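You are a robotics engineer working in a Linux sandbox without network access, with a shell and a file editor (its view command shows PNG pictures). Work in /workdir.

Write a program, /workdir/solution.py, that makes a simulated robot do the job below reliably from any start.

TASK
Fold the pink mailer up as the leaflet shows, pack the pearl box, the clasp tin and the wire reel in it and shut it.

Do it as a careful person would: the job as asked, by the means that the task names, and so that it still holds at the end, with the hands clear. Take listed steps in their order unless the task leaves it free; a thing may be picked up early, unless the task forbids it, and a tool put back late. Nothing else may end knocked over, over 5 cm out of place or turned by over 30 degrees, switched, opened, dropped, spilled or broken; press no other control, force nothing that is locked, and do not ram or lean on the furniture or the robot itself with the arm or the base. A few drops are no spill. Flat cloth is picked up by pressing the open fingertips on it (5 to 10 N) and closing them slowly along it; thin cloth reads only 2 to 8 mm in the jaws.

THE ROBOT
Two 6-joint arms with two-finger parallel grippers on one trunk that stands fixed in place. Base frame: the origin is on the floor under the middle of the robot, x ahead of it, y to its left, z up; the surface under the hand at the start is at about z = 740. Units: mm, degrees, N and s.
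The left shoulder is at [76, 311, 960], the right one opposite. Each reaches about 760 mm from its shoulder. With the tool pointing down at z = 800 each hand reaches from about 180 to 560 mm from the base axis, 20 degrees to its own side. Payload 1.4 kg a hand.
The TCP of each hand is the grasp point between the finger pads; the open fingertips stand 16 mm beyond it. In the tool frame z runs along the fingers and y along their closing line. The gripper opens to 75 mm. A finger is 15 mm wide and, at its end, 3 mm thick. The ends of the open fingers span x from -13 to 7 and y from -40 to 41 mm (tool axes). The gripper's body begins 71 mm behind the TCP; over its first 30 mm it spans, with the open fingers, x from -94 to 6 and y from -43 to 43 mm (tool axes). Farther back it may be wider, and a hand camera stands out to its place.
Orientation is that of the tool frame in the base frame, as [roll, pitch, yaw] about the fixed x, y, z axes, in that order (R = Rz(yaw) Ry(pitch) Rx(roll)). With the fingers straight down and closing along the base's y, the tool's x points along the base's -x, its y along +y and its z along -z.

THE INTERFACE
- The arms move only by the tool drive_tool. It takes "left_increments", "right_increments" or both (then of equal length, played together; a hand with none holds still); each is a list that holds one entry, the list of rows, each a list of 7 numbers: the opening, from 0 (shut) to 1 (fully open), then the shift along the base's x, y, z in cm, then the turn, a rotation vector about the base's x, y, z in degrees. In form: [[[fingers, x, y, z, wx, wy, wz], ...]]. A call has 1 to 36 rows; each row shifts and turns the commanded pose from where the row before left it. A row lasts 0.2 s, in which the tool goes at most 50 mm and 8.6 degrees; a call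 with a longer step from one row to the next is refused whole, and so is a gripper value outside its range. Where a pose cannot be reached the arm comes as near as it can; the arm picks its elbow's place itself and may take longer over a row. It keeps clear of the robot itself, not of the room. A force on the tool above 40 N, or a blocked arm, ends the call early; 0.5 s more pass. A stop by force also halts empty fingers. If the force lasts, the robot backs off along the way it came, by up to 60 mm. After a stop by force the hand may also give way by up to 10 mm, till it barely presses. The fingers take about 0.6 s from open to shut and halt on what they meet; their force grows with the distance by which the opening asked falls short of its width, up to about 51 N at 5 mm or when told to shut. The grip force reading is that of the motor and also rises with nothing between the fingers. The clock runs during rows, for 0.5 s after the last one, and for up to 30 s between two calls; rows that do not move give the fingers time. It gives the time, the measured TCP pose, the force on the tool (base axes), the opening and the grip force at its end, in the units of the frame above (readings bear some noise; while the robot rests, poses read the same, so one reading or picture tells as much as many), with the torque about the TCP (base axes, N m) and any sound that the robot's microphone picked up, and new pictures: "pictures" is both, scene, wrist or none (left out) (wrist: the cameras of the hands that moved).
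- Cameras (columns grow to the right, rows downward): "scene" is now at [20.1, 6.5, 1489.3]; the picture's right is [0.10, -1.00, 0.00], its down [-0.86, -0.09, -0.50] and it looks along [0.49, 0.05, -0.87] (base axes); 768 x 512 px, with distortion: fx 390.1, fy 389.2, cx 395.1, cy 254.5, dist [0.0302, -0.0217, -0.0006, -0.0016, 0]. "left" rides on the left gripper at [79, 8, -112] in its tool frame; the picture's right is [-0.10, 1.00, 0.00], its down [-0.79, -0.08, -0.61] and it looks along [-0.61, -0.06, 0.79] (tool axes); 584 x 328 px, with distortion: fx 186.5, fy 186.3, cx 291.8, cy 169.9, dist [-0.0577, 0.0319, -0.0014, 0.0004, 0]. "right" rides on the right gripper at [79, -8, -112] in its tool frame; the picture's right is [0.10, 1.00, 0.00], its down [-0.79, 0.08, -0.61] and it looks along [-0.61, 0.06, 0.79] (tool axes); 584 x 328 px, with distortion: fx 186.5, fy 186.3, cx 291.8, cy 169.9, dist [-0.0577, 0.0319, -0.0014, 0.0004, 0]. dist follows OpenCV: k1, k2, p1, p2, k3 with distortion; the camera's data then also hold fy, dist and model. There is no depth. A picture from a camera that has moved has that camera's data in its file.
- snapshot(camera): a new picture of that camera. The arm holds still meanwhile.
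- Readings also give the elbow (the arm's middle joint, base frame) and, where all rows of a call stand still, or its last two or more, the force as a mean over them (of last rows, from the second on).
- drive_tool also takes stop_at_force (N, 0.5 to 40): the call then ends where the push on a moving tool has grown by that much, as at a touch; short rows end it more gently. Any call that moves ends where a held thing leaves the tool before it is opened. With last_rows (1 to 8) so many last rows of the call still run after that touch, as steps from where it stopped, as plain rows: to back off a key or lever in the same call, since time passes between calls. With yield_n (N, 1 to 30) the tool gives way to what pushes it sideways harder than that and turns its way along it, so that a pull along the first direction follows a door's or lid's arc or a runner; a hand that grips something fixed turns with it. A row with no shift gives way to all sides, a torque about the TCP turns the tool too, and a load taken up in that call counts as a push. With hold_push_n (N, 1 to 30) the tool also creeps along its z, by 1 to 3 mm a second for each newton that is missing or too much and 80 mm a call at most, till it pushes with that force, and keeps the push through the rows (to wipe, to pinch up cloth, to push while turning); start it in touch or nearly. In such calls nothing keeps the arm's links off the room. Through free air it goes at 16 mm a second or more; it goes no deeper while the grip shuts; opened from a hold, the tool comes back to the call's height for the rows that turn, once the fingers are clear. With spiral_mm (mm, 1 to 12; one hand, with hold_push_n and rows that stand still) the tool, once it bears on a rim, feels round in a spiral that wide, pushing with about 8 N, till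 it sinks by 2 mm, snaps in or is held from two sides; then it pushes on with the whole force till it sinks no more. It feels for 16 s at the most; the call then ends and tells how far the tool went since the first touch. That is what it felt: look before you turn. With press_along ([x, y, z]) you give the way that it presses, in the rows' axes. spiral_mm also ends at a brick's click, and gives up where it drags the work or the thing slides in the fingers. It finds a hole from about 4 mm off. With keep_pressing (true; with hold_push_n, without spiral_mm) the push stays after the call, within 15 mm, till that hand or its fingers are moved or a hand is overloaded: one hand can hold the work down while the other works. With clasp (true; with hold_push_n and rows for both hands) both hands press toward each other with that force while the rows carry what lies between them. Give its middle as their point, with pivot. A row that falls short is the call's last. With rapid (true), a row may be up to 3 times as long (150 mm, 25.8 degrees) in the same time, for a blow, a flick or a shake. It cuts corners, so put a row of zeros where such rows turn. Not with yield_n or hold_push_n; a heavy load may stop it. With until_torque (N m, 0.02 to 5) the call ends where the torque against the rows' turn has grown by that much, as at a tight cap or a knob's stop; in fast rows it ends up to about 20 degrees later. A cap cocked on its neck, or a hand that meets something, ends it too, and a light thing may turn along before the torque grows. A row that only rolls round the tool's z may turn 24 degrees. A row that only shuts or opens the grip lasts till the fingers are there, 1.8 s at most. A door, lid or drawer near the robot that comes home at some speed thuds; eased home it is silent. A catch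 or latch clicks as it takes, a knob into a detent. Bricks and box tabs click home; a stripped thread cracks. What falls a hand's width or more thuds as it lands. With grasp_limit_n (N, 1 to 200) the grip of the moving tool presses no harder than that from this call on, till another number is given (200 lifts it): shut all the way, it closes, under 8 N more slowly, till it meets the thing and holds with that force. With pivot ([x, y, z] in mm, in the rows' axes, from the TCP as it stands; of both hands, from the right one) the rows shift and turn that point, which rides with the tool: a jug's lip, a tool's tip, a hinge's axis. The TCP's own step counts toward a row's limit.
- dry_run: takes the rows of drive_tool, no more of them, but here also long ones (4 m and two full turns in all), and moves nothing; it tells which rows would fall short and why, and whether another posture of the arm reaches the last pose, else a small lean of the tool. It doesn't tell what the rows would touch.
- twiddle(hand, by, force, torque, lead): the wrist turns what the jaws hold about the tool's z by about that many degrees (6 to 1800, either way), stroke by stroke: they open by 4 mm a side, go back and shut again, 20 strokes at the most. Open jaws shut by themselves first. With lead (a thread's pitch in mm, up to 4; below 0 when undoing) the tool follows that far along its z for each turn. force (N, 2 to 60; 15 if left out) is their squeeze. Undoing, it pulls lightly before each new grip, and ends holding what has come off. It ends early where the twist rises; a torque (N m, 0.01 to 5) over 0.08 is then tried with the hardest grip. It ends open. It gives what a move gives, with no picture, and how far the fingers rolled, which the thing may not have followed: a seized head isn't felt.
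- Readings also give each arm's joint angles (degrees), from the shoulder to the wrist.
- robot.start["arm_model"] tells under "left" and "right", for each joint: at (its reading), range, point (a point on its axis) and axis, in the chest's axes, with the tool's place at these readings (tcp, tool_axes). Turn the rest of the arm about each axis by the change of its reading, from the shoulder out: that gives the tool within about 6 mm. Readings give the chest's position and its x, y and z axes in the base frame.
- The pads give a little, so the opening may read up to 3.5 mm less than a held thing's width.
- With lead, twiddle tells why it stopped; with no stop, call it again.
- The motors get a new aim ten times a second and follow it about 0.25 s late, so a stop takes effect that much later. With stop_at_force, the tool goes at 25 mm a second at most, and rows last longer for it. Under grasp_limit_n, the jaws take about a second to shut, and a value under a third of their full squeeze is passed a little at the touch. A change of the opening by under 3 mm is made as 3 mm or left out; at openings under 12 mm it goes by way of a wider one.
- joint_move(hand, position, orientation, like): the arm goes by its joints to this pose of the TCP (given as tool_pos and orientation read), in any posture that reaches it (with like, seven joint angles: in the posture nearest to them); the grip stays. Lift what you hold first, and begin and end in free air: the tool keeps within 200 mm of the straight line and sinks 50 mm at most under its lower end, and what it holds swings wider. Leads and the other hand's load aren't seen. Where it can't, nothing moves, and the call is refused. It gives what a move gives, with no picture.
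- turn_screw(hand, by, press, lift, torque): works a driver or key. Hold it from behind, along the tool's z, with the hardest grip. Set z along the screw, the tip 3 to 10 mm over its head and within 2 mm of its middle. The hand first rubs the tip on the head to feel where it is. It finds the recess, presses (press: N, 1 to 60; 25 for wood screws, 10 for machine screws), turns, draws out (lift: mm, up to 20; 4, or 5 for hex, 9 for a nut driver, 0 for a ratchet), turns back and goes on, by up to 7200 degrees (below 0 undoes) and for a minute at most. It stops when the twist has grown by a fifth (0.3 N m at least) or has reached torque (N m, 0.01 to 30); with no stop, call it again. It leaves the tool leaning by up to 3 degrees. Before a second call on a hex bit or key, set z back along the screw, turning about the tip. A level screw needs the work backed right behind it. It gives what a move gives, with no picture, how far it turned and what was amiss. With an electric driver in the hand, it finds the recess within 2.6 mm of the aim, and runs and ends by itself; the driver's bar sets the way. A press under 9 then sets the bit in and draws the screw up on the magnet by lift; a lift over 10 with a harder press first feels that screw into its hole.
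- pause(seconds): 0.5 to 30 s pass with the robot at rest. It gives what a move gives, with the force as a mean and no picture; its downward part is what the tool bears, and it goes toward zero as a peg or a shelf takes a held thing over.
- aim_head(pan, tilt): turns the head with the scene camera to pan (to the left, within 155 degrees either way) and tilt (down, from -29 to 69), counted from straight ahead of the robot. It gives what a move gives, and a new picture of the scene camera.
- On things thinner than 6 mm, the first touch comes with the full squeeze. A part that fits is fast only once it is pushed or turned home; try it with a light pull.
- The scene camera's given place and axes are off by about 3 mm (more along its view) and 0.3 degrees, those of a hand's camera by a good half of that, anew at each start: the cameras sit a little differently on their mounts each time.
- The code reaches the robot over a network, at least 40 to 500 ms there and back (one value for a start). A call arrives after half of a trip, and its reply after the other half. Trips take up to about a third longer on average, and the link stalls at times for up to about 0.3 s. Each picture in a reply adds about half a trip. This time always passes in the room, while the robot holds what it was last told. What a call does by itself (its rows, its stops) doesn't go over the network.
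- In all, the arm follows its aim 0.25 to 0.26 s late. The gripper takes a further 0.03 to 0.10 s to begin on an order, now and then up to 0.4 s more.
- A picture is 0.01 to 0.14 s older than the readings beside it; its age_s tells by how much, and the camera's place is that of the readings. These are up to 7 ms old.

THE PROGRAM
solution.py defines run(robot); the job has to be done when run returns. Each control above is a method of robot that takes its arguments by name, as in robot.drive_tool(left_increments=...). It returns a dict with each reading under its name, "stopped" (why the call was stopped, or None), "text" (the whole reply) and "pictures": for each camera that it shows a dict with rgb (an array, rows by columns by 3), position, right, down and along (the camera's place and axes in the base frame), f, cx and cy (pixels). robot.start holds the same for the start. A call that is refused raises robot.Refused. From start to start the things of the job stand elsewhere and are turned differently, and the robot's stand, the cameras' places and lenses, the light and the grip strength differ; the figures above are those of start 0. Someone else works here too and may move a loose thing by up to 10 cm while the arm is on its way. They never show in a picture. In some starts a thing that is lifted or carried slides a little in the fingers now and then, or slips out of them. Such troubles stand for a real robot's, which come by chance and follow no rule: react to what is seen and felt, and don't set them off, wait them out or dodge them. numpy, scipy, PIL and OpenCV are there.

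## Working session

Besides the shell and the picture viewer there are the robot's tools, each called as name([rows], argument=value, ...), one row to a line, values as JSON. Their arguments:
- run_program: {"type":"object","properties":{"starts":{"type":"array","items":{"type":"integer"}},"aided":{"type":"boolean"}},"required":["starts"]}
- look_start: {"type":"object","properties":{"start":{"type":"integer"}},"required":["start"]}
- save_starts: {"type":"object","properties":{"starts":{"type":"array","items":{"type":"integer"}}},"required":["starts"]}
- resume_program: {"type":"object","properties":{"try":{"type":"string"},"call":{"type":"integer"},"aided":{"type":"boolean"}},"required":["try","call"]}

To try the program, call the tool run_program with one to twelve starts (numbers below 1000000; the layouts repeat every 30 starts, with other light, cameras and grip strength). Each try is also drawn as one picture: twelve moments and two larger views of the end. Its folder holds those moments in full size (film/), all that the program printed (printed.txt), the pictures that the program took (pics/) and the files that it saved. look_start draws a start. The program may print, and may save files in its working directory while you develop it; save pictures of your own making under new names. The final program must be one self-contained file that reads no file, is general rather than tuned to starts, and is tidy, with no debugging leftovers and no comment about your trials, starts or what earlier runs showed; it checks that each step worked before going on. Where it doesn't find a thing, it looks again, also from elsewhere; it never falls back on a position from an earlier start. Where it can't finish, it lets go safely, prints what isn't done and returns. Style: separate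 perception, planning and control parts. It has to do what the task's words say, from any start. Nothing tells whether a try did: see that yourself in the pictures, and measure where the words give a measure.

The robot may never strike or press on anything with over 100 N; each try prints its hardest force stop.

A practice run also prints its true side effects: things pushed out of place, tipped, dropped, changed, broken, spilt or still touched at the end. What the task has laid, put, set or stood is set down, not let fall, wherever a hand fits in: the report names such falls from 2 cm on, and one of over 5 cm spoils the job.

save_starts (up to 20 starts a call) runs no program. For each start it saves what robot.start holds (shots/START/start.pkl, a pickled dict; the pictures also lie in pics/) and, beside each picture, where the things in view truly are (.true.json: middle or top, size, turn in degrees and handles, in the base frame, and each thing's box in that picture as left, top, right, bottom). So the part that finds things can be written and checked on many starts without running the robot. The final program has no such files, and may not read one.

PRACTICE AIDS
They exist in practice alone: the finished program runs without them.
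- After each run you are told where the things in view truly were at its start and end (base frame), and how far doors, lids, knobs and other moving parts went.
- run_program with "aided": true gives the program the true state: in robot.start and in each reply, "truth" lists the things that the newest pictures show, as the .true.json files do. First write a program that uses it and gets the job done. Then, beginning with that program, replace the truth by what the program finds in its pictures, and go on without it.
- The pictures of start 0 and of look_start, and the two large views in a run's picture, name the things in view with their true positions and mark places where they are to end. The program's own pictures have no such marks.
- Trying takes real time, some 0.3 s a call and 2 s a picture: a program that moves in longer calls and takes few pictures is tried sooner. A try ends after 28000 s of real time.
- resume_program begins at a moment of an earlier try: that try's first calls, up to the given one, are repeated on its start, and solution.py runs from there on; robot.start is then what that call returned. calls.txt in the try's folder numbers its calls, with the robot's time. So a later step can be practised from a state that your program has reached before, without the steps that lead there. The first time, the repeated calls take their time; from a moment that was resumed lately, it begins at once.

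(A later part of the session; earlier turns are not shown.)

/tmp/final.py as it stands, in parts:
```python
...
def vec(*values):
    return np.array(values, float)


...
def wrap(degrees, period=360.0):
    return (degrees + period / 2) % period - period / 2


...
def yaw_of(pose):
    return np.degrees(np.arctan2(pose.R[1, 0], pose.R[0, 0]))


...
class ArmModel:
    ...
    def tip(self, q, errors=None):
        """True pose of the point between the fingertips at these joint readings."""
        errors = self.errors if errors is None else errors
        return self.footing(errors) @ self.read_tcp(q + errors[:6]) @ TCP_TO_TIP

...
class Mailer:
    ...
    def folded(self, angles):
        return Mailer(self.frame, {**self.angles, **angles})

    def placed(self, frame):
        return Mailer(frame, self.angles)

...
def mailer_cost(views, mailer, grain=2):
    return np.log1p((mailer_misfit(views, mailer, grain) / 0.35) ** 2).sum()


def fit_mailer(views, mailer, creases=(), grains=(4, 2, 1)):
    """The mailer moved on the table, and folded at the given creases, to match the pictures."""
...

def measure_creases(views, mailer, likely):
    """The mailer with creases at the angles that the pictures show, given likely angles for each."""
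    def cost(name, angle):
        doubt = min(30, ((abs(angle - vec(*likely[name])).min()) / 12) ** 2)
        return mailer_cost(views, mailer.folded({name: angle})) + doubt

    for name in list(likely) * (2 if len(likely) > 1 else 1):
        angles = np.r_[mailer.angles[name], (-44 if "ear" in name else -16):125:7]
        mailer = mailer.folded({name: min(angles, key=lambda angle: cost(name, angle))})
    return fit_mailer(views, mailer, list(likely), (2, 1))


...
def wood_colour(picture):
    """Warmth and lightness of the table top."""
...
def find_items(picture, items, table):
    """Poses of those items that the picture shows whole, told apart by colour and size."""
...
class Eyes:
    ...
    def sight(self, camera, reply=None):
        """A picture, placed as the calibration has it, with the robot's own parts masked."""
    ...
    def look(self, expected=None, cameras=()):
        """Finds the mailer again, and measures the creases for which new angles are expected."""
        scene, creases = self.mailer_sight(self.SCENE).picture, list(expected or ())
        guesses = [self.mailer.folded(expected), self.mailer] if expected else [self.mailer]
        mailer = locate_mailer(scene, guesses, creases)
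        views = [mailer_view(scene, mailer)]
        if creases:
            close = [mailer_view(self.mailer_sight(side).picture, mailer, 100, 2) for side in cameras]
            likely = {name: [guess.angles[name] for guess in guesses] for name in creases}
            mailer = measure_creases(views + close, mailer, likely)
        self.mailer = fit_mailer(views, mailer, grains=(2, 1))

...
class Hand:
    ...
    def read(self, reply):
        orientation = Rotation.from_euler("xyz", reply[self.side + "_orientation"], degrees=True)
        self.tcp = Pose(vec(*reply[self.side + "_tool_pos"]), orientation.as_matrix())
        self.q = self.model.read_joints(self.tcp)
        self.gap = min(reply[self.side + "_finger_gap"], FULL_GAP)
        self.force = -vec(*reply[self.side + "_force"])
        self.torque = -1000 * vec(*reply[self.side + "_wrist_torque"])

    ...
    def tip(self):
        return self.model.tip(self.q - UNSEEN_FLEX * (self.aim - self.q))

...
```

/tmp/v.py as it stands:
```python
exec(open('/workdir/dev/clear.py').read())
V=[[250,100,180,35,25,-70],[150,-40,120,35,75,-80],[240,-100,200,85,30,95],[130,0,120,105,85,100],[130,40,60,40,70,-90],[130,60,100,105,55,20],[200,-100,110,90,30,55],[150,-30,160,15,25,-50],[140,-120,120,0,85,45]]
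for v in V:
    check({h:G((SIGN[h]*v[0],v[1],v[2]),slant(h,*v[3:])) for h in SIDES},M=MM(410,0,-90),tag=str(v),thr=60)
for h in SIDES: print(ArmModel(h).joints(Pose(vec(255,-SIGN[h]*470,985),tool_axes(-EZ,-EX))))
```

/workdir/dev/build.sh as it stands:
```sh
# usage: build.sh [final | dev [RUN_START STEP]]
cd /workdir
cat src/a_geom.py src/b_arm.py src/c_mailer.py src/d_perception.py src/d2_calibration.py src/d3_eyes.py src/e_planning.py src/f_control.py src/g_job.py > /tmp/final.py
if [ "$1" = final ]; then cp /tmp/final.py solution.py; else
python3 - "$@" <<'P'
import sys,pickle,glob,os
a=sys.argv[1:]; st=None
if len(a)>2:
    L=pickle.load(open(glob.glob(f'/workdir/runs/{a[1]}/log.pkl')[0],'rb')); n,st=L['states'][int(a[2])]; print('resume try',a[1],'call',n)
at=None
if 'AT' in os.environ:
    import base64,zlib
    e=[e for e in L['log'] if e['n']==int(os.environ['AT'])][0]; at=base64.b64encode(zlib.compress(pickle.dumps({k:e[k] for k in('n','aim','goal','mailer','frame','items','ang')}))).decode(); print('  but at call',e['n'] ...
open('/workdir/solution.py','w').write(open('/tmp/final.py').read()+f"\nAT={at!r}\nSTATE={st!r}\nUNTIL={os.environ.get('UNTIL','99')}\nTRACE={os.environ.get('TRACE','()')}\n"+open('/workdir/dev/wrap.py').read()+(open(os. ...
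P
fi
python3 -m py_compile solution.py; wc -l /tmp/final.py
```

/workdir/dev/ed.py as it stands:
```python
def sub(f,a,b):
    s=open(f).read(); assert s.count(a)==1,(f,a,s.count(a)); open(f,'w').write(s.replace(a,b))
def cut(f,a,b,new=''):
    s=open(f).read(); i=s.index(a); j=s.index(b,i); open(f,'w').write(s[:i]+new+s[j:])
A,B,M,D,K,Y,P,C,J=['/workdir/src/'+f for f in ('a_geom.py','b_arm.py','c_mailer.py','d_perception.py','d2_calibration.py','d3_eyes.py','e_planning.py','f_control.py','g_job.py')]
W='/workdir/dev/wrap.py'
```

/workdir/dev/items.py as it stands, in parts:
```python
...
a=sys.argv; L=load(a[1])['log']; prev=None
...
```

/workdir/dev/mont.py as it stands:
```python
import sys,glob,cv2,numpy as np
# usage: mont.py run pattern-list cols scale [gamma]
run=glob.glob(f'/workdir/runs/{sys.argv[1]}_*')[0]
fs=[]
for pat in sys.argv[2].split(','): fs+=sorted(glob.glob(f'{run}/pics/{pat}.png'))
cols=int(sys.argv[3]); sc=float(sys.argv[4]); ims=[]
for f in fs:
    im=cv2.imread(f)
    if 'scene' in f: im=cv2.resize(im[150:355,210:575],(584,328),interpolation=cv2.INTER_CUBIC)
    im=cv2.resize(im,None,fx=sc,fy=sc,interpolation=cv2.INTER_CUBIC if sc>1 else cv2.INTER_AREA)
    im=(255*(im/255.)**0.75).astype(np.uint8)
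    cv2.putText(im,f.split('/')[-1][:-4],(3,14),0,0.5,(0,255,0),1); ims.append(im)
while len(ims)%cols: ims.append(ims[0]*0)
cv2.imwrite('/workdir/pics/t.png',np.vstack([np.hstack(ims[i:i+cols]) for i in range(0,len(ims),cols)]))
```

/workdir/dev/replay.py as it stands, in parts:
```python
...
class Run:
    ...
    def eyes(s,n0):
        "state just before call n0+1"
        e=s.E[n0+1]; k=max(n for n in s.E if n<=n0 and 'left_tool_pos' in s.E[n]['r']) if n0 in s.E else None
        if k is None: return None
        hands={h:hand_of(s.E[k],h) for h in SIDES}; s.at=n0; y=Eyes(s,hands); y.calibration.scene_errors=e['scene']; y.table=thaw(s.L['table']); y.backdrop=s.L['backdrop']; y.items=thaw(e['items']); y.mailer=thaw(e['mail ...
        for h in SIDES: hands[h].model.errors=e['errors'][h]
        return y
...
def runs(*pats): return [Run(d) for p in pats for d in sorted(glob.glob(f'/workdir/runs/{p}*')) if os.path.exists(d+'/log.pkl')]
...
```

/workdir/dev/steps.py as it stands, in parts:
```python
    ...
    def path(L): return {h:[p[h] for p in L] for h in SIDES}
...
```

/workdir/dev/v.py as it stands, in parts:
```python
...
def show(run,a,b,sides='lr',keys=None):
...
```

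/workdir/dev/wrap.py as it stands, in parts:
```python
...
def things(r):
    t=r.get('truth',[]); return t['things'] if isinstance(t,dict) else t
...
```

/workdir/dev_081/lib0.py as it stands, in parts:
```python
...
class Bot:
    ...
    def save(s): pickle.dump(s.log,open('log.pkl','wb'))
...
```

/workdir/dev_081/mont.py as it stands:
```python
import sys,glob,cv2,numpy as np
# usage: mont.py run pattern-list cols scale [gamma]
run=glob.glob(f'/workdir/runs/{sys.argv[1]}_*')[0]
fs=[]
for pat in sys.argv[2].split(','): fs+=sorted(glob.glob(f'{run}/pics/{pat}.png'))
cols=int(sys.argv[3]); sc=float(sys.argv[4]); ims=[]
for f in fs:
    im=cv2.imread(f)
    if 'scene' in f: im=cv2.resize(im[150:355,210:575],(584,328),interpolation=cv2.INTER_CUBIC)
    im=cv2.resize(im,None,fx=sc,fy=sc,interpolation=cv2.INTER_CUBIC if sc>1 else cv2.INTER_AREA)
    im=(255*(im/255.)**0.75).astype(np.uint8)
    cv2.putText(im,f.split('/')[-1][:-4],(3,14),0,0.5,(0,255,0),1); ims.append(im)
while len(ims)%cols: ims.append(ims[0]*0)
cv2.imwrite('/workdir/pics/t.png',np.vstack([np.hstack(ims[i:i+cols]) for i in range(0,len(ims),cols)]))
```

```bash
cd /workdir && python3 - <<'E'
exec(open('/workdir/dev/ed.py').read())
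sub(D,'''def measure_creases(views, mailer, likely):
    """The mailer with creases at the angles that the pictures show, given likely angles for each."""
    def cost(name, angle):
        doubt = min(30, ((abs(angle - vec(*likely[name])).min()) / 12) ** 2)
        return mailer_cost(views, mailer.folded({name: angle})) + doubt

    for name in list(likely) * (2 if len(likely) > 1 else 1):
        angles = np.r_[mailer.angles[name], (-44 if "ear" in name else -16):125:7]
        mailer = mailer.folded({name: min(angles, key=lambda angle: cost(name, angle))})
    return fit_mailer(views, mailer, list(likely), (2, 1))
''','''def measure_creases(views, located, guesses, creases):
    """The located mailer with these creases at the angles that the pictures show."""
    def cost(name, angle):
        doubt = min(30, *(((angle - guess.angles[name]) / 12) ** 2 for guess in guesses))
        return mailer_cost(views, mailer.folded({name: angle})) + doubt

    mailer = min([located] + [guess.placed(located.frame) for guess in guesses], key=lambda m: mailer_cost(views, m))
    for name in creases * (2 if len(creases) > 1 else 1):
        angles = np.r_[mailer.angles[name], (-44 if "ear" in name else -16):125:7]
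        mailer = mailer.folded({name: min(angles, key=lambda angle: cost(name, angle))})
    return fit_mailer(views, mailer, creases, (2, 1))
''')
sub(Y,'''            likely = {name: [guess.angles[name] for guess in guesses] for name in creases}
            mailer = measure_creases(views + close, mailer, likely)
''','''            mailer = measure_creases(views + close, mailer, guesses, creases)
''')
E
sh dev/build.sh dev; time python3 dev/replay.py all 130_ 127_start5 119_start21 119_start6 2>&1 | tail -50
```

```text
2308 /tmp/final.py
/130_start4 381 attempt LFE 100/91 2.8s
/130_start4 415 attempt RFE 96/89 3.0s
/130_start4 477 attempt LWT 74/80 LIW 76/99 4.0s
/130_start4 512 attempt RWT 75/83 lid -27/-21 3.6s
/130_start4 569 shut lid -28/-22 1.5s
/130_start4 650 attempt tuck 113/102 1.3s
/130_start4 663 attempt tuck 114/102 1.5s
/127_start5 374 attempt LFE 98/72 2.6s
/127_start5 398 attempt LFE 106/72 2.4s
/127_start5 426 attempt LFE 97/72 2.8s
119_start21 336 attempt LFE 96/88 2.7s
119_start21 438 attempt LIW 90/98 3.8s
119_start21 474 attempt lid -17/-11 3.6s
119_start21 520 shut lid -19/-11 2.1s
119_start21 584 attempt tuck 73/67 2.3s
119_start21 606 attempt tuck 114/102 1.5s
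/119_start6 420 attempt RFE 81/90 3.0s
/119_start6 476 attempt LWT 74/83 3.7s
/119_start6 512 attempt RWT 95/84 lid -22/-15 3.8s
/119_start6 577 shut lid -23/-15 2.0s
/119_start6 636 attempt tuck 73/67 RLW 80/88 2.1s
/119_start6 654 attempt tuck 115/102 1.4s
64 looks
real	2m0.987s
user	2m19.798s
sys	0m0.591s
```

run_program(starts=[5,7,10,11,12,13], aided=true)

```text
start 5: the program ran to its end; ended at 1401 s after 724 calls; force stops 0; side effects: none; picture: runs/131_start5/film.png
truly, at the start (base frame, mm): pink mailer middle [428.0, 72.0, 741.0], turned -102.0 degrees; pearl box middle [369.0, 349.0, 748.0], turned -110.0 degrees; pink mailer inside top [432.0, 71.0, 743.0], turned -102.0 degrees; clasp tin middle [556.0, 449.0, 748.0], turned 139.0 degrees; wire reel middle [525.0, -235.0, 748.0], turned 157.0 degrees; pink mailer right front ear middle [317.0, -26.0, 741.0], turned to -0.0 degrees (shut 90.0, open 0.0); pink mailer right outer wall middle [400.0, -55.0, 741.0], turned to -0.0 degrees (shut 90.0, open 0.0); pink mailer right wall top middle [392.0, -89.0, 741.0], turned to 0.0 degrees (shut 90.0, open 0.0); pink mailer right inner wall middle [385.0, -122.0, 741.0], turned to 0.0 degrees (shut 90.0, open 0.0); pink mailer front wall middle [342.0, 91.0, 741.0], turned to 0.0 degrees (shut 90.0, open 0.0); pink mailer left front ear middle [369.0, 208.0, 741.0], turned to -0.0 degrees (shut 90.0, open 0.0); pink mailer right back ear middle [487.0, -63.0, 741.0], turned to 0.0 degrees (shut 90.0, open 0.0); pink mailer left outer wall middle [456.0, 199.0, 741.0], turned to -0.0 degrees (shut 90.0, open 0.0); pink mailer left wall top middle [463.0, 233.0, 741.0], turned to 0.0 degrees (shut 90.0, open 0.0); pink mailer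 left inner wall middle [470.0, 267.0, 741.0], turned to 0.0 degrees (shut 90.0, open 0.0); pink mailer back wall middle [514.0, 53.0, 741.0], turned to -0.0 degrees (shut 90.0, open 0.0)
truly, at the end (base frame, mm): 
truly, parts that move: pink mailer right front ear turns from 90 (shut) to 0 (open) degrees: -0 at the start, -21.9 to 172 on the way, 89.5 at the end; pink mailer right outer wall turns from 90 (shut) to 0 (open) degrees: -0 at the start, -0.1 to 90.4 on the way, 89.6 at the end; pink mailer right wall top turns from 90 (shut) to 0 (open) degrees: 0 at the start, -0.4 to 99.3 on the way, 83 at the end; pink mailer right inner wall turns from 90 (shut) to 0 (open) degrees: 0 at the start, 0 to 108.2 on the way, 96.4 at the end; pink mailer front wall turns from 90 (shut) to 0 (open) degrees: 0 at the start, 0 to 144.4 on the way, 89.2 at the end; pink mailer left front ear turns from 90 (shut) to 0 (open) degrees: -0 at the start, -21.9 to 167.6 on the way, 89.5 at the end; pink mailer right back ear turns from 90 (shut) to 0 (open) degrees: 0 at the start, -50.4 to 154 on the way, 89.5 at the end; pink mailer left outer wall turns from 90 (shut) to 0 (open) degrees: -0 at the start, -0.1 to 90.5 on the way, 89.6 at the end
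 ! 528 press_side heard: click, click
 ! 559 snap_tabs heard: click, click
 setback 601 pick the item has been moved
DONE calls 724 t 1401 cpu 65

start 7: the program ran to its end; ended at 1492 s after 669 calls; force stops 1, the hardest at 40 N; side effects: none; picture: runs/131_start7/film.png
truly, at the start (base frame, mm): pink mailer middle [490.0, 75.0, 741.0], turned -165.0 degrees; pearl box middle [447.0, 506.0, 748.0], turned 77.0 degrees; pink mailer inside top [491.0, 71.0, 743.0], turned -165.0 degrees; clasp tin middle [643.0, 252.0, 748.0], turned 59.0 degrees; wire reel middle [436.0, -293.0, 748.0], turned 53.0 degrees; pink mailer right inner wall middle [297.0, 25.0, 741.0], turned to -0.0 degrees (shut 90.0, open 0.0); pink mailer right wall top middle [330.0, 33.0, 741.0], turned to -0.0 degrees (shut 90.0, open 0.0); pink mailer right outer wall middle [364.0, 42.0, 741.0], turned to -0.0 degrees (shut 90.0, open 0.0); pink mailer right back ear middle [396.0, -39.0, 741.0], turned to 0.0 degrees (shut 90.0, open 0.0); pink mailer right lid wing middle [428.0, -122.0, 741.0], turned to 0.0 degrees (shut 90.0, open 0.0); pink mailer right front ear middle [352.0, 129.0, 741.0], turned to -0.0 degrees (shut 90.0, open 0.0); pink mailer back wall middle [512.0, -10.0, 741.0], turned to -0.0 degrees (shut 90.0, open 0.0); pink mailer front wall middle [468.0, 160.0, 741.0], turned to 0.0 degrees (shut 90.0, open 0.0); pink mailer lid middle [534.0, -93.0, 741.0], turned to -0.0 degrees (shut 90.0, open 0.0); pink mailer tuck flap middle [555.0, -174.0, 741.0], turned to -0.0 degrees (shut 90.0, open 0.0); pink mailer left front ear middle [584.0, 190.0, 741.0], turned to -0.0 degrees (shut 90.0, open 0.0)
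truly, at the end (base frame, mm): 
truly, parts that move: pink mailer right inner wall turns from 90 (shut) to 0 (open) degrees: -0 at the start, -0 to 109.6 on the way, 96.6 at the end; pink mailer right wall top turns from 90 (shut) to 0 (open) degrees: -0 at the start, -0.3 to 99.2 on the way, 82.7 at the end; pink mailer right outer wall turns from 90 (shut) to 0 (open) degrees: -0 at the start, -0.1 to 90.4 on the way, 89.6 at the end; pink mailer right back ear turns from 90 (shut) to 0 (open) degrees: 0 at the start, -45.8 to 154.3 on the way, 89.5 at the end; pink mailer right lid wing turns from 90 (shut) to 0 (open) degrees: 0 at the start, -17.5 to 89 on the way, 89 at the end; pink mailer right front ear turns from 90 (shut) to 0 (open) degrees: -0 at the start, -17.4 to 171.7 on the way, 89.5 at the end; pink mailer back wall turns from 90 (shut) to 0 (open) degrees: -0 at the start, -0.1 to 151.4 on the way, 91.2 at the end; pink mailer front wall turns from 90 (shut) to 0 (open) degrees: 0 at the start, 0 to 142.7 on the way, 89.2 at the end
 setback 17 check_grip the item is not in the jaws
 redo 103 front wall stays flat FW 20/20
 ! 112 seat_pinch stopped in row 2 (right hand): the force on the tool passed its limit at 40 N (the readings are from after the
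 setback 112 seat_pinch stopped in row 2 (right hand): the force on the tool passed 
 ! 475 snap_tabs stopped in row 4 (left hand): the held thing left the tool; the commanded pose is now the measured one
 ! 478 snap_tabs heard: click, click
 ! 510 snap_tabs stopped in row 2 (right hand): the held thing left the tool; the commanded pose is now the measured one
 ! 513 snap_tabs heard: click, click
DONE calls 669 t 1492 cpu 61

start 10: the program ran to its end; ended at 1427 s after 694 calls; force stops 0; side effects: none; picture: runs/131_start10/film.png
truly, at the start (base frame, mm): pink mailer middle [480.0, -68.0, 741.0], turned 39.0 degrees; pearl box middle [454.0, 230.0, 748.0], turned -20.0 degrees; pink mailer inside top [478.0, -65.0, 743.0], turned 39.0 degrees; clasp tin middle [325.0, 265.0, 748.0], turned 69.0 degrees; wire reel middle [497.0, -289.0, 748.0], turned 167.0 degrees; pink mailer left back ear middle [333.0, -76.0, 741.0], turned to 0.0 degrees (shut 90.0, open 0.0); pink mailer left wall top middle [352.0, -171.0, 741.0], turned to 0.0 degrees (shut 90.0, open 0.0); pink mailer left inner wall middle [325.0, -193.0, 741.0], turned to 0.0 degrees (shut 90.0, open 0.0); pink mailer left outer wall middle [379.0, -150.0, 741.0], turned to -0.0 degrees (shut 90.0, open 0.0); pink mailer left lid wing middle [285.0, -1.0, 741.0], turned to 0.0 degrees (shut 90.0, open 0.0); pink mailer left front ear middle [441.0, -211.0, 741.0], turned to -0.0 degrees (shut 90.0, open 0.0); pink mailer back wall middle [425.0, 1.0, 741.0], turned to -0.0 degrees (shut 90.0, open 0.0); pink mailer tuck flap middle [319.0, 132.0, 741.0], turned to -0.0 degrees (shut 90.0, open 0.0); pink mailer lid middle [371.0, 68.0, 741.0], turned to -0.0 degrees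 (shut 90.0, open 0.0); pink mailer front wall middle [535.0, -137.0, 741.0], turned to 0.0 degrees (shut 90.0, open 0.0); pink mailer right lid wing middle [457.0, 137.0, 741.0], turned to 0.0 degrees (shut 90.0, open 0.0)
truly, at the end (base frame, mm): 
truly, parts that move: pink mailer left back ear turns from 90 (shut) to 0 (open) degrees: 0 at the start, -31.9 to 155 on the way, 89.5 at the end; pink mailer left wall top turns from 90 (shut) to 0 (open) degrees: 0 at the start, -0.5 to 98.3 on the way, 81.5 at the end; pink mailer left inner wall turns from 90 (shut) to 0 (open) degrees: 0 at the start, 0 to 110.8 on the way, 97.8 at the end; pink mailer left outer wall turns from 90 (shut) to 0 (open) degrees: -0 at the start, -0.2 to 90.4 on the way, 89.6 at the end; pink mailer left lid wing turns from 90 (shut) to 0 (open) degrees: 0 at the start, 0 to 89 on the way, 89 at the end; pink mailer left front ear turns from 90 (shut) to 0 (open) degrees: -0 at the start, -26.4 to 167 on the way, 89.5 at the end; pink mailer back wall turns from 90 (shut) to 0 (open) degrees: -0 at the start, -0.1 to 156.1 on the way, 91.2 at the end; pink mailer tuck flap turns from 90 (shut) to 0 (open) degrees: -0 at the start, -1.3 to 121 on the way, 88.4 at the end
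 setback 79 confirm the mailer has been moved
 redo 117 front wall stays flat FW 19/20
 ! 477 snap_tabs stopped in row 2 (left hand): the held thing left the tool; the commanded pose is now the measured one
 ! 487 snap_tabs heard: click, click
 ! 520 snap_tabs stopped in row 3 (right hand): the held thing left the tool; the commanded pose is now the measured one
 ! 523 snap_tabs heard: click, click
 ! 542 put_in stopped in row 7 (left hand): the held thing left the tool; the commanded pose is now the measured one
 setback 543 check_grip the item is not in the jaws
 setback 578 pick the item has been moved
DONE calls 694 t 1427 cpu 62

start 11: the program ran to its end; ended at 1328 s after 608 calls; force stops 0; side effects: none; picture: runs/131_start11/film.png
truly, at the start (base frame, mm): pink mailer middle [335.0, -54.0, 741.0], turned -119.0 degrees; pearl box middle [406.0, 259.0, 748.0], turned 15.0 degrees; pink mailer inside top [339.0, -56.0, 743.0], turned -119.0 degrees; clasp tin middle [287.0, 359.0, 748.0], turned -175.0 degrees; wire reel middle [379.0, -328.0, 748.0], turned -107.0 degrees; pink mailer left inner wall middle [431.0, 120.0, 741.0], turned to 0.0 degrees (shut 90.0, open 0.0); pink mailer left wall top middle [414.0, 90.0, 741.0], turned to 0.0 degrees (shut 90.0, open 0.0); pink mailer front wall middle [258.0, -12.0, 741.0], turned to 0.0 degrees (shut 90.0, open 0.0); pink mailer left front ear middle [317.0, 92.0, 741.0], turned to -0.0 degrees (shut 90.0, open 0.0); pink mailer right front ear middle [202.0, -118.0, 741.0], turned to -0.0 degrees (shut 90.0, open 0.0); pink mailer left outer wall middle [398.0, 60.0, 741.0], turned to -0.0 degrees (shut 90.0, open 0.0); pink mailer right outer wall middle [273.0, -168.0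, 741.0], turned to -0.0 degrees (shut 90.0, open 0.0); pink mailer right wall top middle [256.0, -199.0, 741.0], turned to 0.0 degrees (shut 90.0, open 0.0); pink mailer back wall middle [413.0, -97.0, 741.0], turned to -0.0 degrees (shut 90.0, open 0.0); pink mailer right back ear middle [354.0, -201.0, 741.0], turned to 0.0 degrees (shut 90.0, open 0.0); pink mailer right inner wall middle [240.0, -229.0, 741.0], turned to 0.0 degrees (shut 90.0, open 0.0)
truly, at the end (base frame, mm): 
truly, parts that move: pink mailer left inner wall turns from 90 (shut) to 0 (open) degrees: 0 at the start, 0 to 111.4 on the way, 98.3 at the end; pink mailer left wall top turns from 90 (shut) to 0 (open) degrees: 0 at the start, -0.3 to 98.4 on the way, 81 at the end; pink mailer front wall turns from 90 (shut) to 0 (open) degrees: 0 at the start, 0 to 145.1 on the way, 89.2 at the end; pink mailer left front ear turns from 90 (shut) to 0 (open) degrees: -0 at the start, -23.8 to 169.6 on the way, 89.5 at the end; pink mailer right front ear turns from 90 (shut) to 0 (open) degrees: -0 at the start, -23.8 to 168.3 on the way, 89.5 at the end; pink mailer left outer wall turns from 90 (shut) to 0 (open) degrees: -0 at the start, -0.1 to 90.4 on the way, 89.6 at the end; pink mailer right outer wall turns from 90 (shut) to 0 (open) degrees: -0 at the start, -0.2 to 90.4 on the way, 89.6 at the end; pink mailer right wall top turns from 90 (shut) to 0 (open) degrees: 0 at the start, -0.1 to 99.2 on the way, 83.2 at the end
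 redo 82 front wall stays flat FW 3/4
 ! 415 snap_tabs stopped in row 3 (left hand): the held thing left the tool; the commanded pose is now the measured one
 ! 426 snap_tabs heard: click, click
 ! 459 snap_tabs stopped in row 3 (right hand): the held thing left the tool; the commanded pose is now the measured one
 ! 462 snap_tabs heard: click, click
DONE calls 608 t 1328 cpu 58

start 12: the program ran to its end; ended at 1393 s after 680 calls; force stops 0; side effects: none; picture: runs/131_start12/film.png
truly, at the start (base frame, mm): pink mailer middle [453.0, 6.0, 741.0], turned -57.0 degrees; pearl box middle [408.0, 301.0, 748.0], turned 171.0 degrees; pink mailer inside top [457.0, 8.0, 743.0], turned -57.0 degrees; clasp tin middle [447.0, 446.0, 748.0], turned 176.0 degrees; wire reel middle [376.0, -349.0, 748.0], turned 133.0 degrees; pink mailer left inner wall middle [345.0, 173.0, 741.0], turned to 0.0 degrees (shut 90.0, open 0.0); pink mailer left wall top middle [363.0, 144.0, 741.0], turned to 0.0 degrees (shut 90.0, open 0.0); pink mailer left outer wall middle [382.0, 115.0, 741.0], turned to -0.0 degrees (shut 90.0, open 0.0); pink mailer left back ear middle [461.0, 154.0, 741.0], turned to 0.0 degrees (shut 90.0, open 0.0); pink mailer left front ear middle [315.0, 59.0, 741.0], turned to -0.0 degrees (shut 90.0, open 0.0); pink mailer left lid wing middle [540.0, 193.0, 741.0], turned to 0.0 degrees (shut 90.0, open 0.0); pink mailer back wall middle [527.0, 54.0, 741.0], turned to -0.0 degrees (shut 90.0, open 0.0); pink mailer front wall middle [380.0, -42.0, 741.0], turned to 0.0 degrees (shut 90.0, open 0.0); pink mailer lid middle [600.0, 101.0, 741.0], turned to -0.0 degrees (shut 90.0, open 0.0); pink mailer right front ear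 middle [446.0, -142.0, 741.0], turned to -0.0 degrees (shut 90.0, open 0.0); pink mailer tuck flap middle [669.0, 146.0, 741.0], turned to -0.0 degrees (shut 90.0, open 0.0)
truly, at the end (base frame, mm): pink mailer middle [446.0, 8.0, 742.0], turned -76.0 degrees; pearl box middle [442.0, 7.0, 751.0], turned -158.0 degrees; pink mailer inside top [450.0, 9.0, 743.0], turned -76.0 degrees; clasp tin middle [427.0, 58.0, 751.0], turned 80.0 degrees; wire reel middle [460.0, -50.0, 751.0], turned -104.0 degrees; pink mailer left lid wing middle [445.0, 113.0, 854.0], turned to 49.7 degrees (shut 90.0, open 0.0); pink mailer left wall top middle [423.0, 101.0, 804.0], turned to 94.9 degrees (shut 90.0, open 0.0); pink mailer right lid wing middle [495.0, -84.0, 854.0], turned to 49.4 degrees (shut 90.0, open 0.0); pink mailer left outer wall middle [422.0, 104.0, 773.0], turned to 89.6 degrees (shut 90.0, open 0.0); pink mailer right wall top middle [470.0, -84.0, 804.0], turned to 94.3 degrees (shut 90.0, open 0.0); pink mailer left inner wall middle [424.0, 97.0, 773.0], turned to 84.4 degrees (shut 90.0, open 0.0); pink mailer tuck flap middle [446.0, 8.0, 914.0], turned to 69.5 degrees (shut 90.0, open 0.0); pink mailer right outer wall middle [471.0, -87.0, 773.0], turned to 89.6 degrees (shut 90.0, open 0.0); pink mailer right inner wall middle [469.0, -80.0, 773.0], turned to 85.0 degrees (shut 90.0, open 0.0); pink mailer lid middle [487.0, 19.0, 858.0], turned to 13.6 degrees (shut 90.0, open 0.0); pink mailer front wall middle [392.0, -5.0, 773.0], turned to 90.2 degrees (shut 90.0, open 0.0)
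truly, parts that move: pink mailer left inner wall turns from 90 (shut) to 0 (open) degrees: 0 at the start, 0 to 109.4 on the way, 84.4 at the end; pink mailer left wall top turns from 90 (shut) to 0 (open) degrees: 0 at the start, -0.2 to 98.9 on the way, 94.9 at the end; pink mailer left outer wall turns from 90 (shut) to 0 (open) degrees: -0 at the start, -0.1 to 90.4 on the way, 89.6 at the end; pink mailer left back ear turns from 90 (shut) to 0 (open) degrees: 0 at the start, -34.3 to 154.4 on the way, 89.5 at the end; pink mailer left front ear turns from 90 (shut) to 0 (open) degrees: -0 at the start, -25 to 168.4 on the way, 89.5 at the end; pink mailer left lid wing turns from 90 (shut) to 0 (open) degrees: 0 at the start, 0 to 85.5 on the way, 49.7 at the end; pink mailer back wall turns from 90 (shut) to 0 (open) degrees: -0 at the start, -0.1 to 156.6 on the way, 90.1 at the end; pink mailer front wall turns from 90 (shut) to 0 (open) degrees: 0 at the start, 0 to 145.6 on the way, 90.2 at the end
 redo 89 front wall stays flat FW 20/20
 ! 223 tip_back_wall the left forearm leant on something, up to 11 N
 ! 410 snap_tabs stopped in row 4 (left hand): the held thing left the tool; the commanded pose is now the measured one
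 ! 413 snap_tabs heard: click, click
 ! 446 snap_tabs stopped in row 2 (right hand): the held thing left the tool; the commanded pose is now the measured one
 ! 449 snap_tabs heard: click, click
 redo 540 tuck stays straight lid -10/-5 tuck 39/54
 redo 604 lid's wings do not stay inside lid 9/14 tuck 69/70 LLW 49/50 RLW 50/49
 redo 634 lid's wings do not stay inside lid 8/14 tuck 68/70 LLW 49/50 RLW 49/49
 redo 680 lid's wings do not stay inside lid 8/14 tuck 68/70 LLW 50/50 RLW 49/49
 redo 680 lid's wings do not stay inside lid 8/14 tuck 68/70 LLW 50/50 RLW 49/49
FAILED step 10 680 Failure("the lid's wings do not stay inside")
calls 680 t 1392 cpu 65

start 13: the program ran to its end; ended at 1202 s after 509 calls; force stops 0; side effects: none; picture: runs/131_start13/film.png
truly, at the start (base frame, mm): pink mailer middle [415.0, 95.0, 741.0], turned -101.0 degrees; pearl box middle [334.0, 420.0, 748.0], turned -74.0 degrees; pink mailer inside top [419.0, 94.0, 743.0], turned -101.0 degrees; clasp tin middle [538.0, 354.0, 748.0], turned 47.0 degrees; wire reel middle [614.0, -211.0, 748.0], turned -33.0 degrees; pink mailer right front ear middle [307.0, -7.0, 741.0], turned to -0.0 degrees (shut 90.0, open 0.0); pink mailer right outer wall middle [390.0, -33.0, 741.0], turned to -0.0 degrees (shut 90.0, open 0.0); pink mailer right wall top middle [384.0, -67.0, 741.0], turned to 0.0 degrees (shut 90.0, open 0.0); pink mailer front wall middle [329.0, 111.0, 741.0], turned to 0.0 degrees (shut 90.0, open 0.0); pink mailer right inner wall middle [377.0, -101.0, 741.0], turned to 0.0 degrees (shut 90.0, open 0.0); pink mailer left front ear middle [353.0, 229.0, 741.0], turned to -0.0 degrees (shut 90.0, open 0.0); pink mailer left outer wall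 middle [440.0, 222.0, 741.0], turned to -0.0 degrees (shut 90.0, open 0.0); pink mailer left wall top middle [447.0, 256.0, 741.0], turned to 0.0 degrees (shut 90.0, open 0.0); pink mailer right back ear middle [477.0, -40.0, 741.0], turned to 0.0 degrees (shut 90.0, open 0.0); pink mailer left inner wall middle [453.0, 290.0, 741.0], turned to 0.0 degrees (shut 90.0, open 0.0); pink mailer back wall middle [502.0, 78.0, 741.0], turned to -0.0 degrees (shut 90.0, open 0.0)
truly, at the end (base frame, mm): pink mailer middle [440.0, -4.0, 741.0], turned -91.0 degrees; pearl box middle [309.0, 478.0, 748.0], turned -75.0 degrees; pink mailer inside top [444.0, -4.0, 743.0], turned -91.0 degrees; clasp tin middle [534.0, 436.0, 748.0], turned 56.0 degrees; pink mailer right lid wing middle [515.0, -115.0, 857.0], turned to -7.0 degrees (shut 90.0, open 0.0); pink mailer right wall top middle [439.0, -99.0, 805.0], turned to 83.2 degrees (shut 90.0, open 0.0); pink mailer left lid wing middle [516.0, 105.0, 857.0], turned to 0.1 degrees (shut 90.0, open 0.0); pink mailer left wall top middle [442.0, 92.0, 805.0], turned to 80.7 degrees (shut 90.0, open 0.0); pink mailer right outer wall middle [439.0, -102.0, 773.0], turned to 89.6 degrees (shut 90.0, open 0.0); pink mailer right inner wall middle [439.0, -95.0, 774.0], turned to 96.1 degrees (shut 90.0, open 0.0); pink mailer left outer wall middle [442.0, 95.0, 773.0], turned to 89.6 degrees (shut 90.0, open 0.0); pink mailer left inner wall middle [442.0, 88.0, 775.0], turned to 98.5 degrees (shut 90.0, open 0.0); pink mailer tuck flap middle [538.0, -5.0, 936.0], turned to -0.9 degrees (shut 90.0, open 0.0); pink mailer lid middle [514.0, -5.0, 857.0], turned to -16.2 degrees (shut 90.0, open 0.0); pink mailer front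 wall middle [384.0, -3.0, 773.0], turned to 89.3 degrees (shut 90.0, open 0.0); pink mailer back wall middle [497.0, -5.0, 773.0], turned to 89.3 degrees (shut 90.0, open 0.0)
truly, parts that move: pink mailer right front ear turns from 90 (shut) to 0 (open) degrees: -0 at the start, -23.2 to 172 on the way, 89.5 at the end; pink mailer right outer wall turns from 90 (shut) to 0 (open) degrees: -0 at the start, -0.2 to 90.4 on the way, 89.6 at the end; pink mailer right wall top turns from 90 (shut) to 0 (open) degrees: 0 at the start, -0.1 to 99.1 on the way, 83.2 at the end; pink mailer front wall turns from 90 (shut) to 0 (open) degrees: 0 at the start, 0 to 144.8 on the way, 89.3 at the end; pink mailer right inner wall turns from 90 (shut) to 0 (open) degrees: 0 at the start, 0 to 109.8 on the way, 96.1 at the end; pink mailer left front ear turns from 90 (shut) to 0 (open) degrees: -0 at the start, -23.2 to 167.1 on the way, 89.5 at the end; pink mailer left outer wall turns from 90 (shut) to 0 (open) degrees: -0 at the start, -0.1 to 90.5 on the way, 89.6 at the end; pink mailer left wall top turns from 90 (shut) to 0 (open) degrees: 0 at the start, -0.6 to 97.8 on the way, 80.7 at the end
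 redo 69 front wall stays flat FW 13/14
 ! 422 snap_tabs heard: click, click
 ! 456 snap_tabs heard: click, click
 setback 469 pick the item has been moved
 setback 476 pick the item has been moved
 setback 483 pick the item has been moved
 setback 490 pick the item has been moved
 setback 497 pick the item has been moved
 setback 504 pick the item has been moved
FAILED step 9 509 Failure('the pearl box is not in the box')
calls 509 t 1201 cpu 45
```

```bash
cd /workdir; tail -22 runs/131_start12/verbose.txt; tail -12 runs/131_start13/verbose.txt; ls runs/131_start13/pics | grep png | tail -22 | tr '\n' ' '; cat dev/items.py | head -40
```

```text
301 bring_to [441.  -2.] -91 d[ 3. -0.] 0 t0
333 attempt [441.  -2.] -91 d[ 2. -1.] -1 t0 LBE 91/90 LFE 87/91 BW 83/81 FW 77/77 lid -17/-16
366 attempt [442.  -3.] -91 d[ 2. -1.] 0 t0 RBE 93/88 RFE 98/90 BW 83/81 FW 79/78 lid -17/-16
-- 7 rolling and locking the left side wall 366 792.0
425 attempt [442.  -4.] -90 d[ 3. -1.] -0 t0 LOW 89/90 LWT 72/82 LIW 96/97 BW 93/90 FW 88/88 lid -19/-15 LLW -2/0
-- 8 rolling and locking the right side wall 425 902.8
461 attempt [443.  -4.] -91 d[ 4. -1.] -0 t0 ROW 89/90 RWT 70/82 RIW 91/97 BW 96/90? FW 89/89 lid -23/-15 RLW -16/-13
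-- 9 packing the three things 461 973.4
-- 10 shutting the lid 503 1061.0
506 shut [438.  -3.] -91 d[ 2. -0.] 0 t0 lid -25/-16 tuck 2/-1 LLW -4/0 RLW -15/-13
517 take_front_wall [428.   0.] -90 d[ 4. -2.] -0 t0
540 attempt [427.   1.] -90 d[ 3. -1.] -0 t0 lid -10/-5 tuck 39/54
550 take_front_wall [428.   0.] -90 d[ 4. -1.] 0 t0
573 attempt [429.   1.] -90 d[ 4. -1.] 0 t0 lid -11/-5 tuck 56/56
589 lower_wings_in [445.  -4.] -86 d[4. 1.] 0 t1 lid 26/31 tuck 56/56 LLW 80/85 RLW 89/86
604 attempt [434.  -5.] -88 d[ 4. -0.] -0 t0 lid 9/14 tuck 69/70 LLW 49/50 RLW 50/49
619 lower_wings_in [452.  -7.] -81 d[5. 3.] 2 t6 lid 24/29 tuck 76/70 LLW 66/82 RLW 104/82
634 attempt [451. -14.] -75 d[ 4. -0.] 0 t0 lid 8/14 tuck 68/70 LLW 49/50 RLW 49/49
645 take_front_wall [432.  13.] -92 d[ 6. -1.] -1 t0
649 bring_to [436.  13.] -92 d[ 9. -1.] -1 t0
665 lower_wings_in [447.   4.] -82 d[4. 1.] 2 t2 lid 23/30 tuck 58/56 LLW 74/83 RLW 87/83
680 attempt [450.   9.] -76 d[4. 1.] 0 t0 lid 8/14 tuck 68/70 LLW 50/50 RLW 49/49
 setback 469 pick ('the item has been moved',)
474 pack [440.  -2.] -91 d[-0.  2.] -0 t0
 setback 476 pick ('the item has been moved',)
481 pack [440.  -2.] -91 d[-0.  2.] -0 t0
 setback 483 pick ('the item has been moved',)
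488 pack [440.  -2.] -91 d[-0.  2.] -0 t0
 setback 490 pick ('the item has been moved',)
495 pack [440.  -2.] -91 d[-0.  2.] -0 t0
 setback 497 pick ('the item has been moved',)
502 pack [440.  -2.] -91 d[0. 2.] -0 t0
 setback 504 pick ('the item has been moved',)
509 pack [440.  -2.] -91 d[0. 2.] -0 t0
471_scene.png 502_scene.png 503_left.png 504_right.png 506_left.png 509_scene.png 511_scene.png 513_left.png 516_scene.png 518_scene.png 520_left.png 523_scene.png 525_scene.png 527_left.png 530_scene.png 532_scene.png 534_left.png 537_scene.png 539_scene.png 541_left.png 544_scene.png 546_scene.png exec(open('/workdir/dev/v.py').read().split("if __name__")[0])
a=sys.argv; L=load(a[1])['log']; prev=None
for e in L:
    if not int(a[2])<=e['n']<=int(a[3]): continue
    o=f"{e['n']} {e['where'][:9]} {e['call'][:4]} {' '.join(e['r']['pictures'])}"
    if 'left_tool_pos' in e['r']:
        for h in SIDES:
            if h[0] in a[4]: H=hand_of(e,h); o+=f" {h[0]}{H.tip.p} e{H.tip.p-thaw(e['goal'][h]).pose.p} g{H.gap:.0f}"
    if e['r']['pictures']:
        o+=' true '+' '.join(f"{x['name'][:5]}{[round(v) for v in x['centre']]}{x['yaw']:.0f}" for x in things(e['r']) if 'pink' not in x['name'] and 'centre' in x)
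    I=' '.join(f"{i.name[:5]}{i.pose.p[:2]}{yaw_of(i.pose):.0f}" for i in thaw(e['items']) if i.pose)
    if I!=prev: print('   believed',I); prev=I
    import re; print(re.sub(r'\s+',' ',o).replace('[ ','[').replace('.','').replace('-0','0'))
```

```bash
cd /workdir && python3 dev/items.py 131_start13 466 474 l; python3 dev/mont.py 131_start13 '506_left,509_scene' 2 1.1 2>&1 | tail -1; python3 - <<'E'
from PIL import Image
d='/workdir/runs/131_start13/pics/'
W=Image.new('RGB',(1360,512)); W.paste(Image.open(d+'506_left.png'),(0,0)); W.paste(Image.open(d+'509_scene.png'),(590,0)); W.save('/tmp/a.png')
E
```

```text
   believed pearl[333. 419.]106 clasp[533. 436.]-2 wire [ 536. -439.]2
466 attempt snap left true pearl[334, 420, 748]-74 clasp[534, 436, 748]56 wire [571, -413, 748]-58
467 attempt snap right true pearl[334, 420, 748]-74 clasp[534, 436, 748]56 wire [571, -413, 748]-58
468 pick driv l[334 422 814] e[1 0 0] g68
469 pick snap left true pearl[309, 478, 748]-75 clasp[534, 436, 748]56 wire [571, -413, 748]-58
470 break_off driv l[335 420 865] e[2 -1 1] g68
471 find driv l[257 471 985] e[2 1 0] g68
472 find snap scene true pearl[309, 478, 748]-75 clasp[534, 436, 748]56 wire [571, -413, 748]-58
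   believed pearl[309. 478.]104 clasp[533. 436.]-2 wire [ 536. -439.]2
473 pack driv l[391 200 931] e[1 0 1] g68
474 pack snap scene true pearl[309, 478, 748]-75 clasp[534, 436, 748]56 wire [571, -413, 748]-58
IndexError: list index out of range
```

View /tmp/a.png

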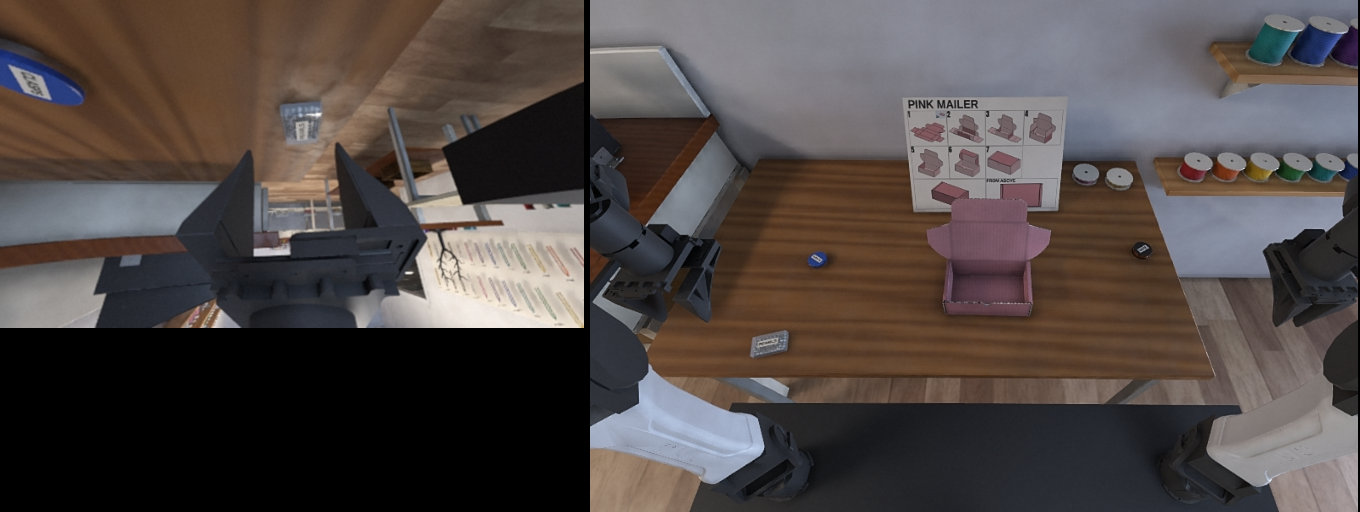

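```bash
cd /workdir && cat > /tmp/r2.py <<'E'
import sys; sys.path.insert(0,'/workdir/dev')
from replay import *
R=runs('131_start13')[0]
out=[]
for n in (475,482):
    y=R.eyes(n); p=y.sight('left').picture
    wood,wl=wood_colour(p); print(wood,wl)
    foreign = np.clip((wood - 0.2 - p.warmth) / 0.28, 0, 1) * (1 - p.pink)
    im=cv2.imread(f'{R.d}/pics/{R.pic[n+1]:03d}_left.png'); im=cv2.copyMakeBorder(im,0,8,0,8,0)
    out.append(np.hstack([im,cv2.cvtColor((foreign*255*(0.5+0.5*p.clear)).astype(np.uint8),cv2.COLOR_GRAY2BGR)]))
    print(find_items(p,y.items,y.table).keys())
cv2.imwrite('/tmp/a.png',np.vstack(out))
E
python3 /tmp/r2.py
```

```text
0.6713908 4.385248
dict_keys([])
0.6713985 4.3245726
dict_keys([])
```

View /tmp/a.png

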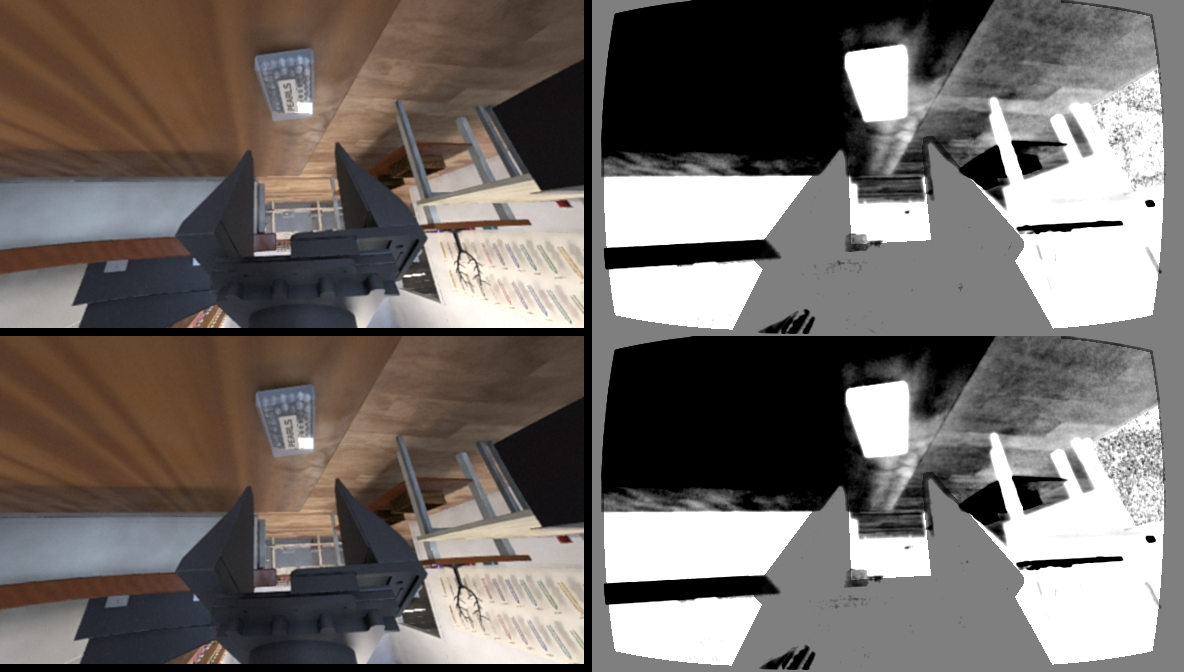

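```bash
cd /workdir && cat > dev/itemeval.py <<'E'
import sys; sys.path.insert(0,'/workdir/dev')
from replay import *
tot={};errs={'scene':[],'hand':[]}
for R in runs(*sys.argv[1:]):
    for n,e in R.E.items():
        if e['call']!='snapshot' or e['where'] not in('pick','find','put_in'): continue
        cam=list(e['r']['pictures'])[0]
        y=R.eyes(n-1)
        if y is None or y.table is None: continue
        p=y.sight(cam).picture; t=time.time(); got=find_items(p,y.items,y.table); t=time.time()-t
        T={x['name']:x for x in things(e['r']) if 'pink' not in x['name'] and 'centre' in x}
        for it in y.items:
            if it.name in got and it.name in T:
                d=got[it.name].p[:2]-vec(*T[it.name]['centre'][:2]); a=0 if it.round else wrap(yaw_of(got[it.name])-T[it.name]['yaw'],180)
                near=cam!='scene' and np.linalg.norm(y.hands[cam].tip.p-got[it.name].p)<130
                if cam=='scene' or near: errs['scene' if cam=='scene' else 'hand'].append([*d,a])
                if (cam=='scene' or near) and (np.linalg.norm(d)>9 or abs(a)>10) or np.linalg.norm(d)>30: print('off',R.d[-11:],n,e['where'],cam,it.name,d,round(a))
            elif it.name in got: print('ghost?',R.d[-11:],n,cam,it.name,got[it.name].p)
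            elif it.name in T and (e['where']=='pick' and np.linalg.norm(y.hands[cam].tip.p-vec(*T[it.name]['centre']))<90 if cam!='scene' else e['where']=='find'): print('miss',R.d[-11:],n,e['where'],cam,it.name,T[it.name]['centre'])
np.set_printoptions(precision=1)
for k,v in errs.items(): print(k,len(v),np.mean(v,0),np.std(v,0))
print(t)
E
python3 dev/itemeval.py 131_ 127_ 119_ 2>&1 | tail -40
```

```text
miss 131_start13 476 pick left pearl box [309.0, 478.0, 748.0]
miss 131_start13 483 pick left pearl box [309.0, 478.0, 748.0]
miss 131_start13 490 pick left pearl box [309.0, 478.0, 748.0]
miss 131_start13 497 pick left pearl box [309.0, 478.0, 748.0]
miss 131_start13 504 pick left pearl box [309.0, 478.0, 748.0]
off /127_start4 13 pick left clasp tin [5. 8.] 0
off /127_start4 26 pick right wire reel [11. 11.] 0
off /127_start4 31 pick right pearl box [ 81. -24.] 45
off /127_start4 31 pick right wire reel [12.  8.] 0
off /127_start4 33 pick right pearl box [ 81. -26.] 46
off /127_start4 33 pick right wire reel [12.  7.] 0
off 119_start21 13 pick left pearl box [-5. -8.] 0
off 119_start44 568 pick left clasp tin [ 6. 12.] 0
off 119_start44 593 pick left clasp tin [8. 6.] 0
off 119_start46 14 pick left clasp tin [12.  2.] 0
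off 119_start46 16 pick left clasp tin [10.  3.] 0
off /119_start6 13 pick left clasp tin [10.  7.] 0
off /119_start6 15 pick left clasp tin [10.  6.] 0
off /119_start6 517 pick left pearl box [1. 9.] 0
scene 307 [-0.8 -0.1  0.1] [3.  3.  0.4]
hand 91 [1.6 1.4 0.1] [4.4 3.7 0.2]
0.02194666862487793
```

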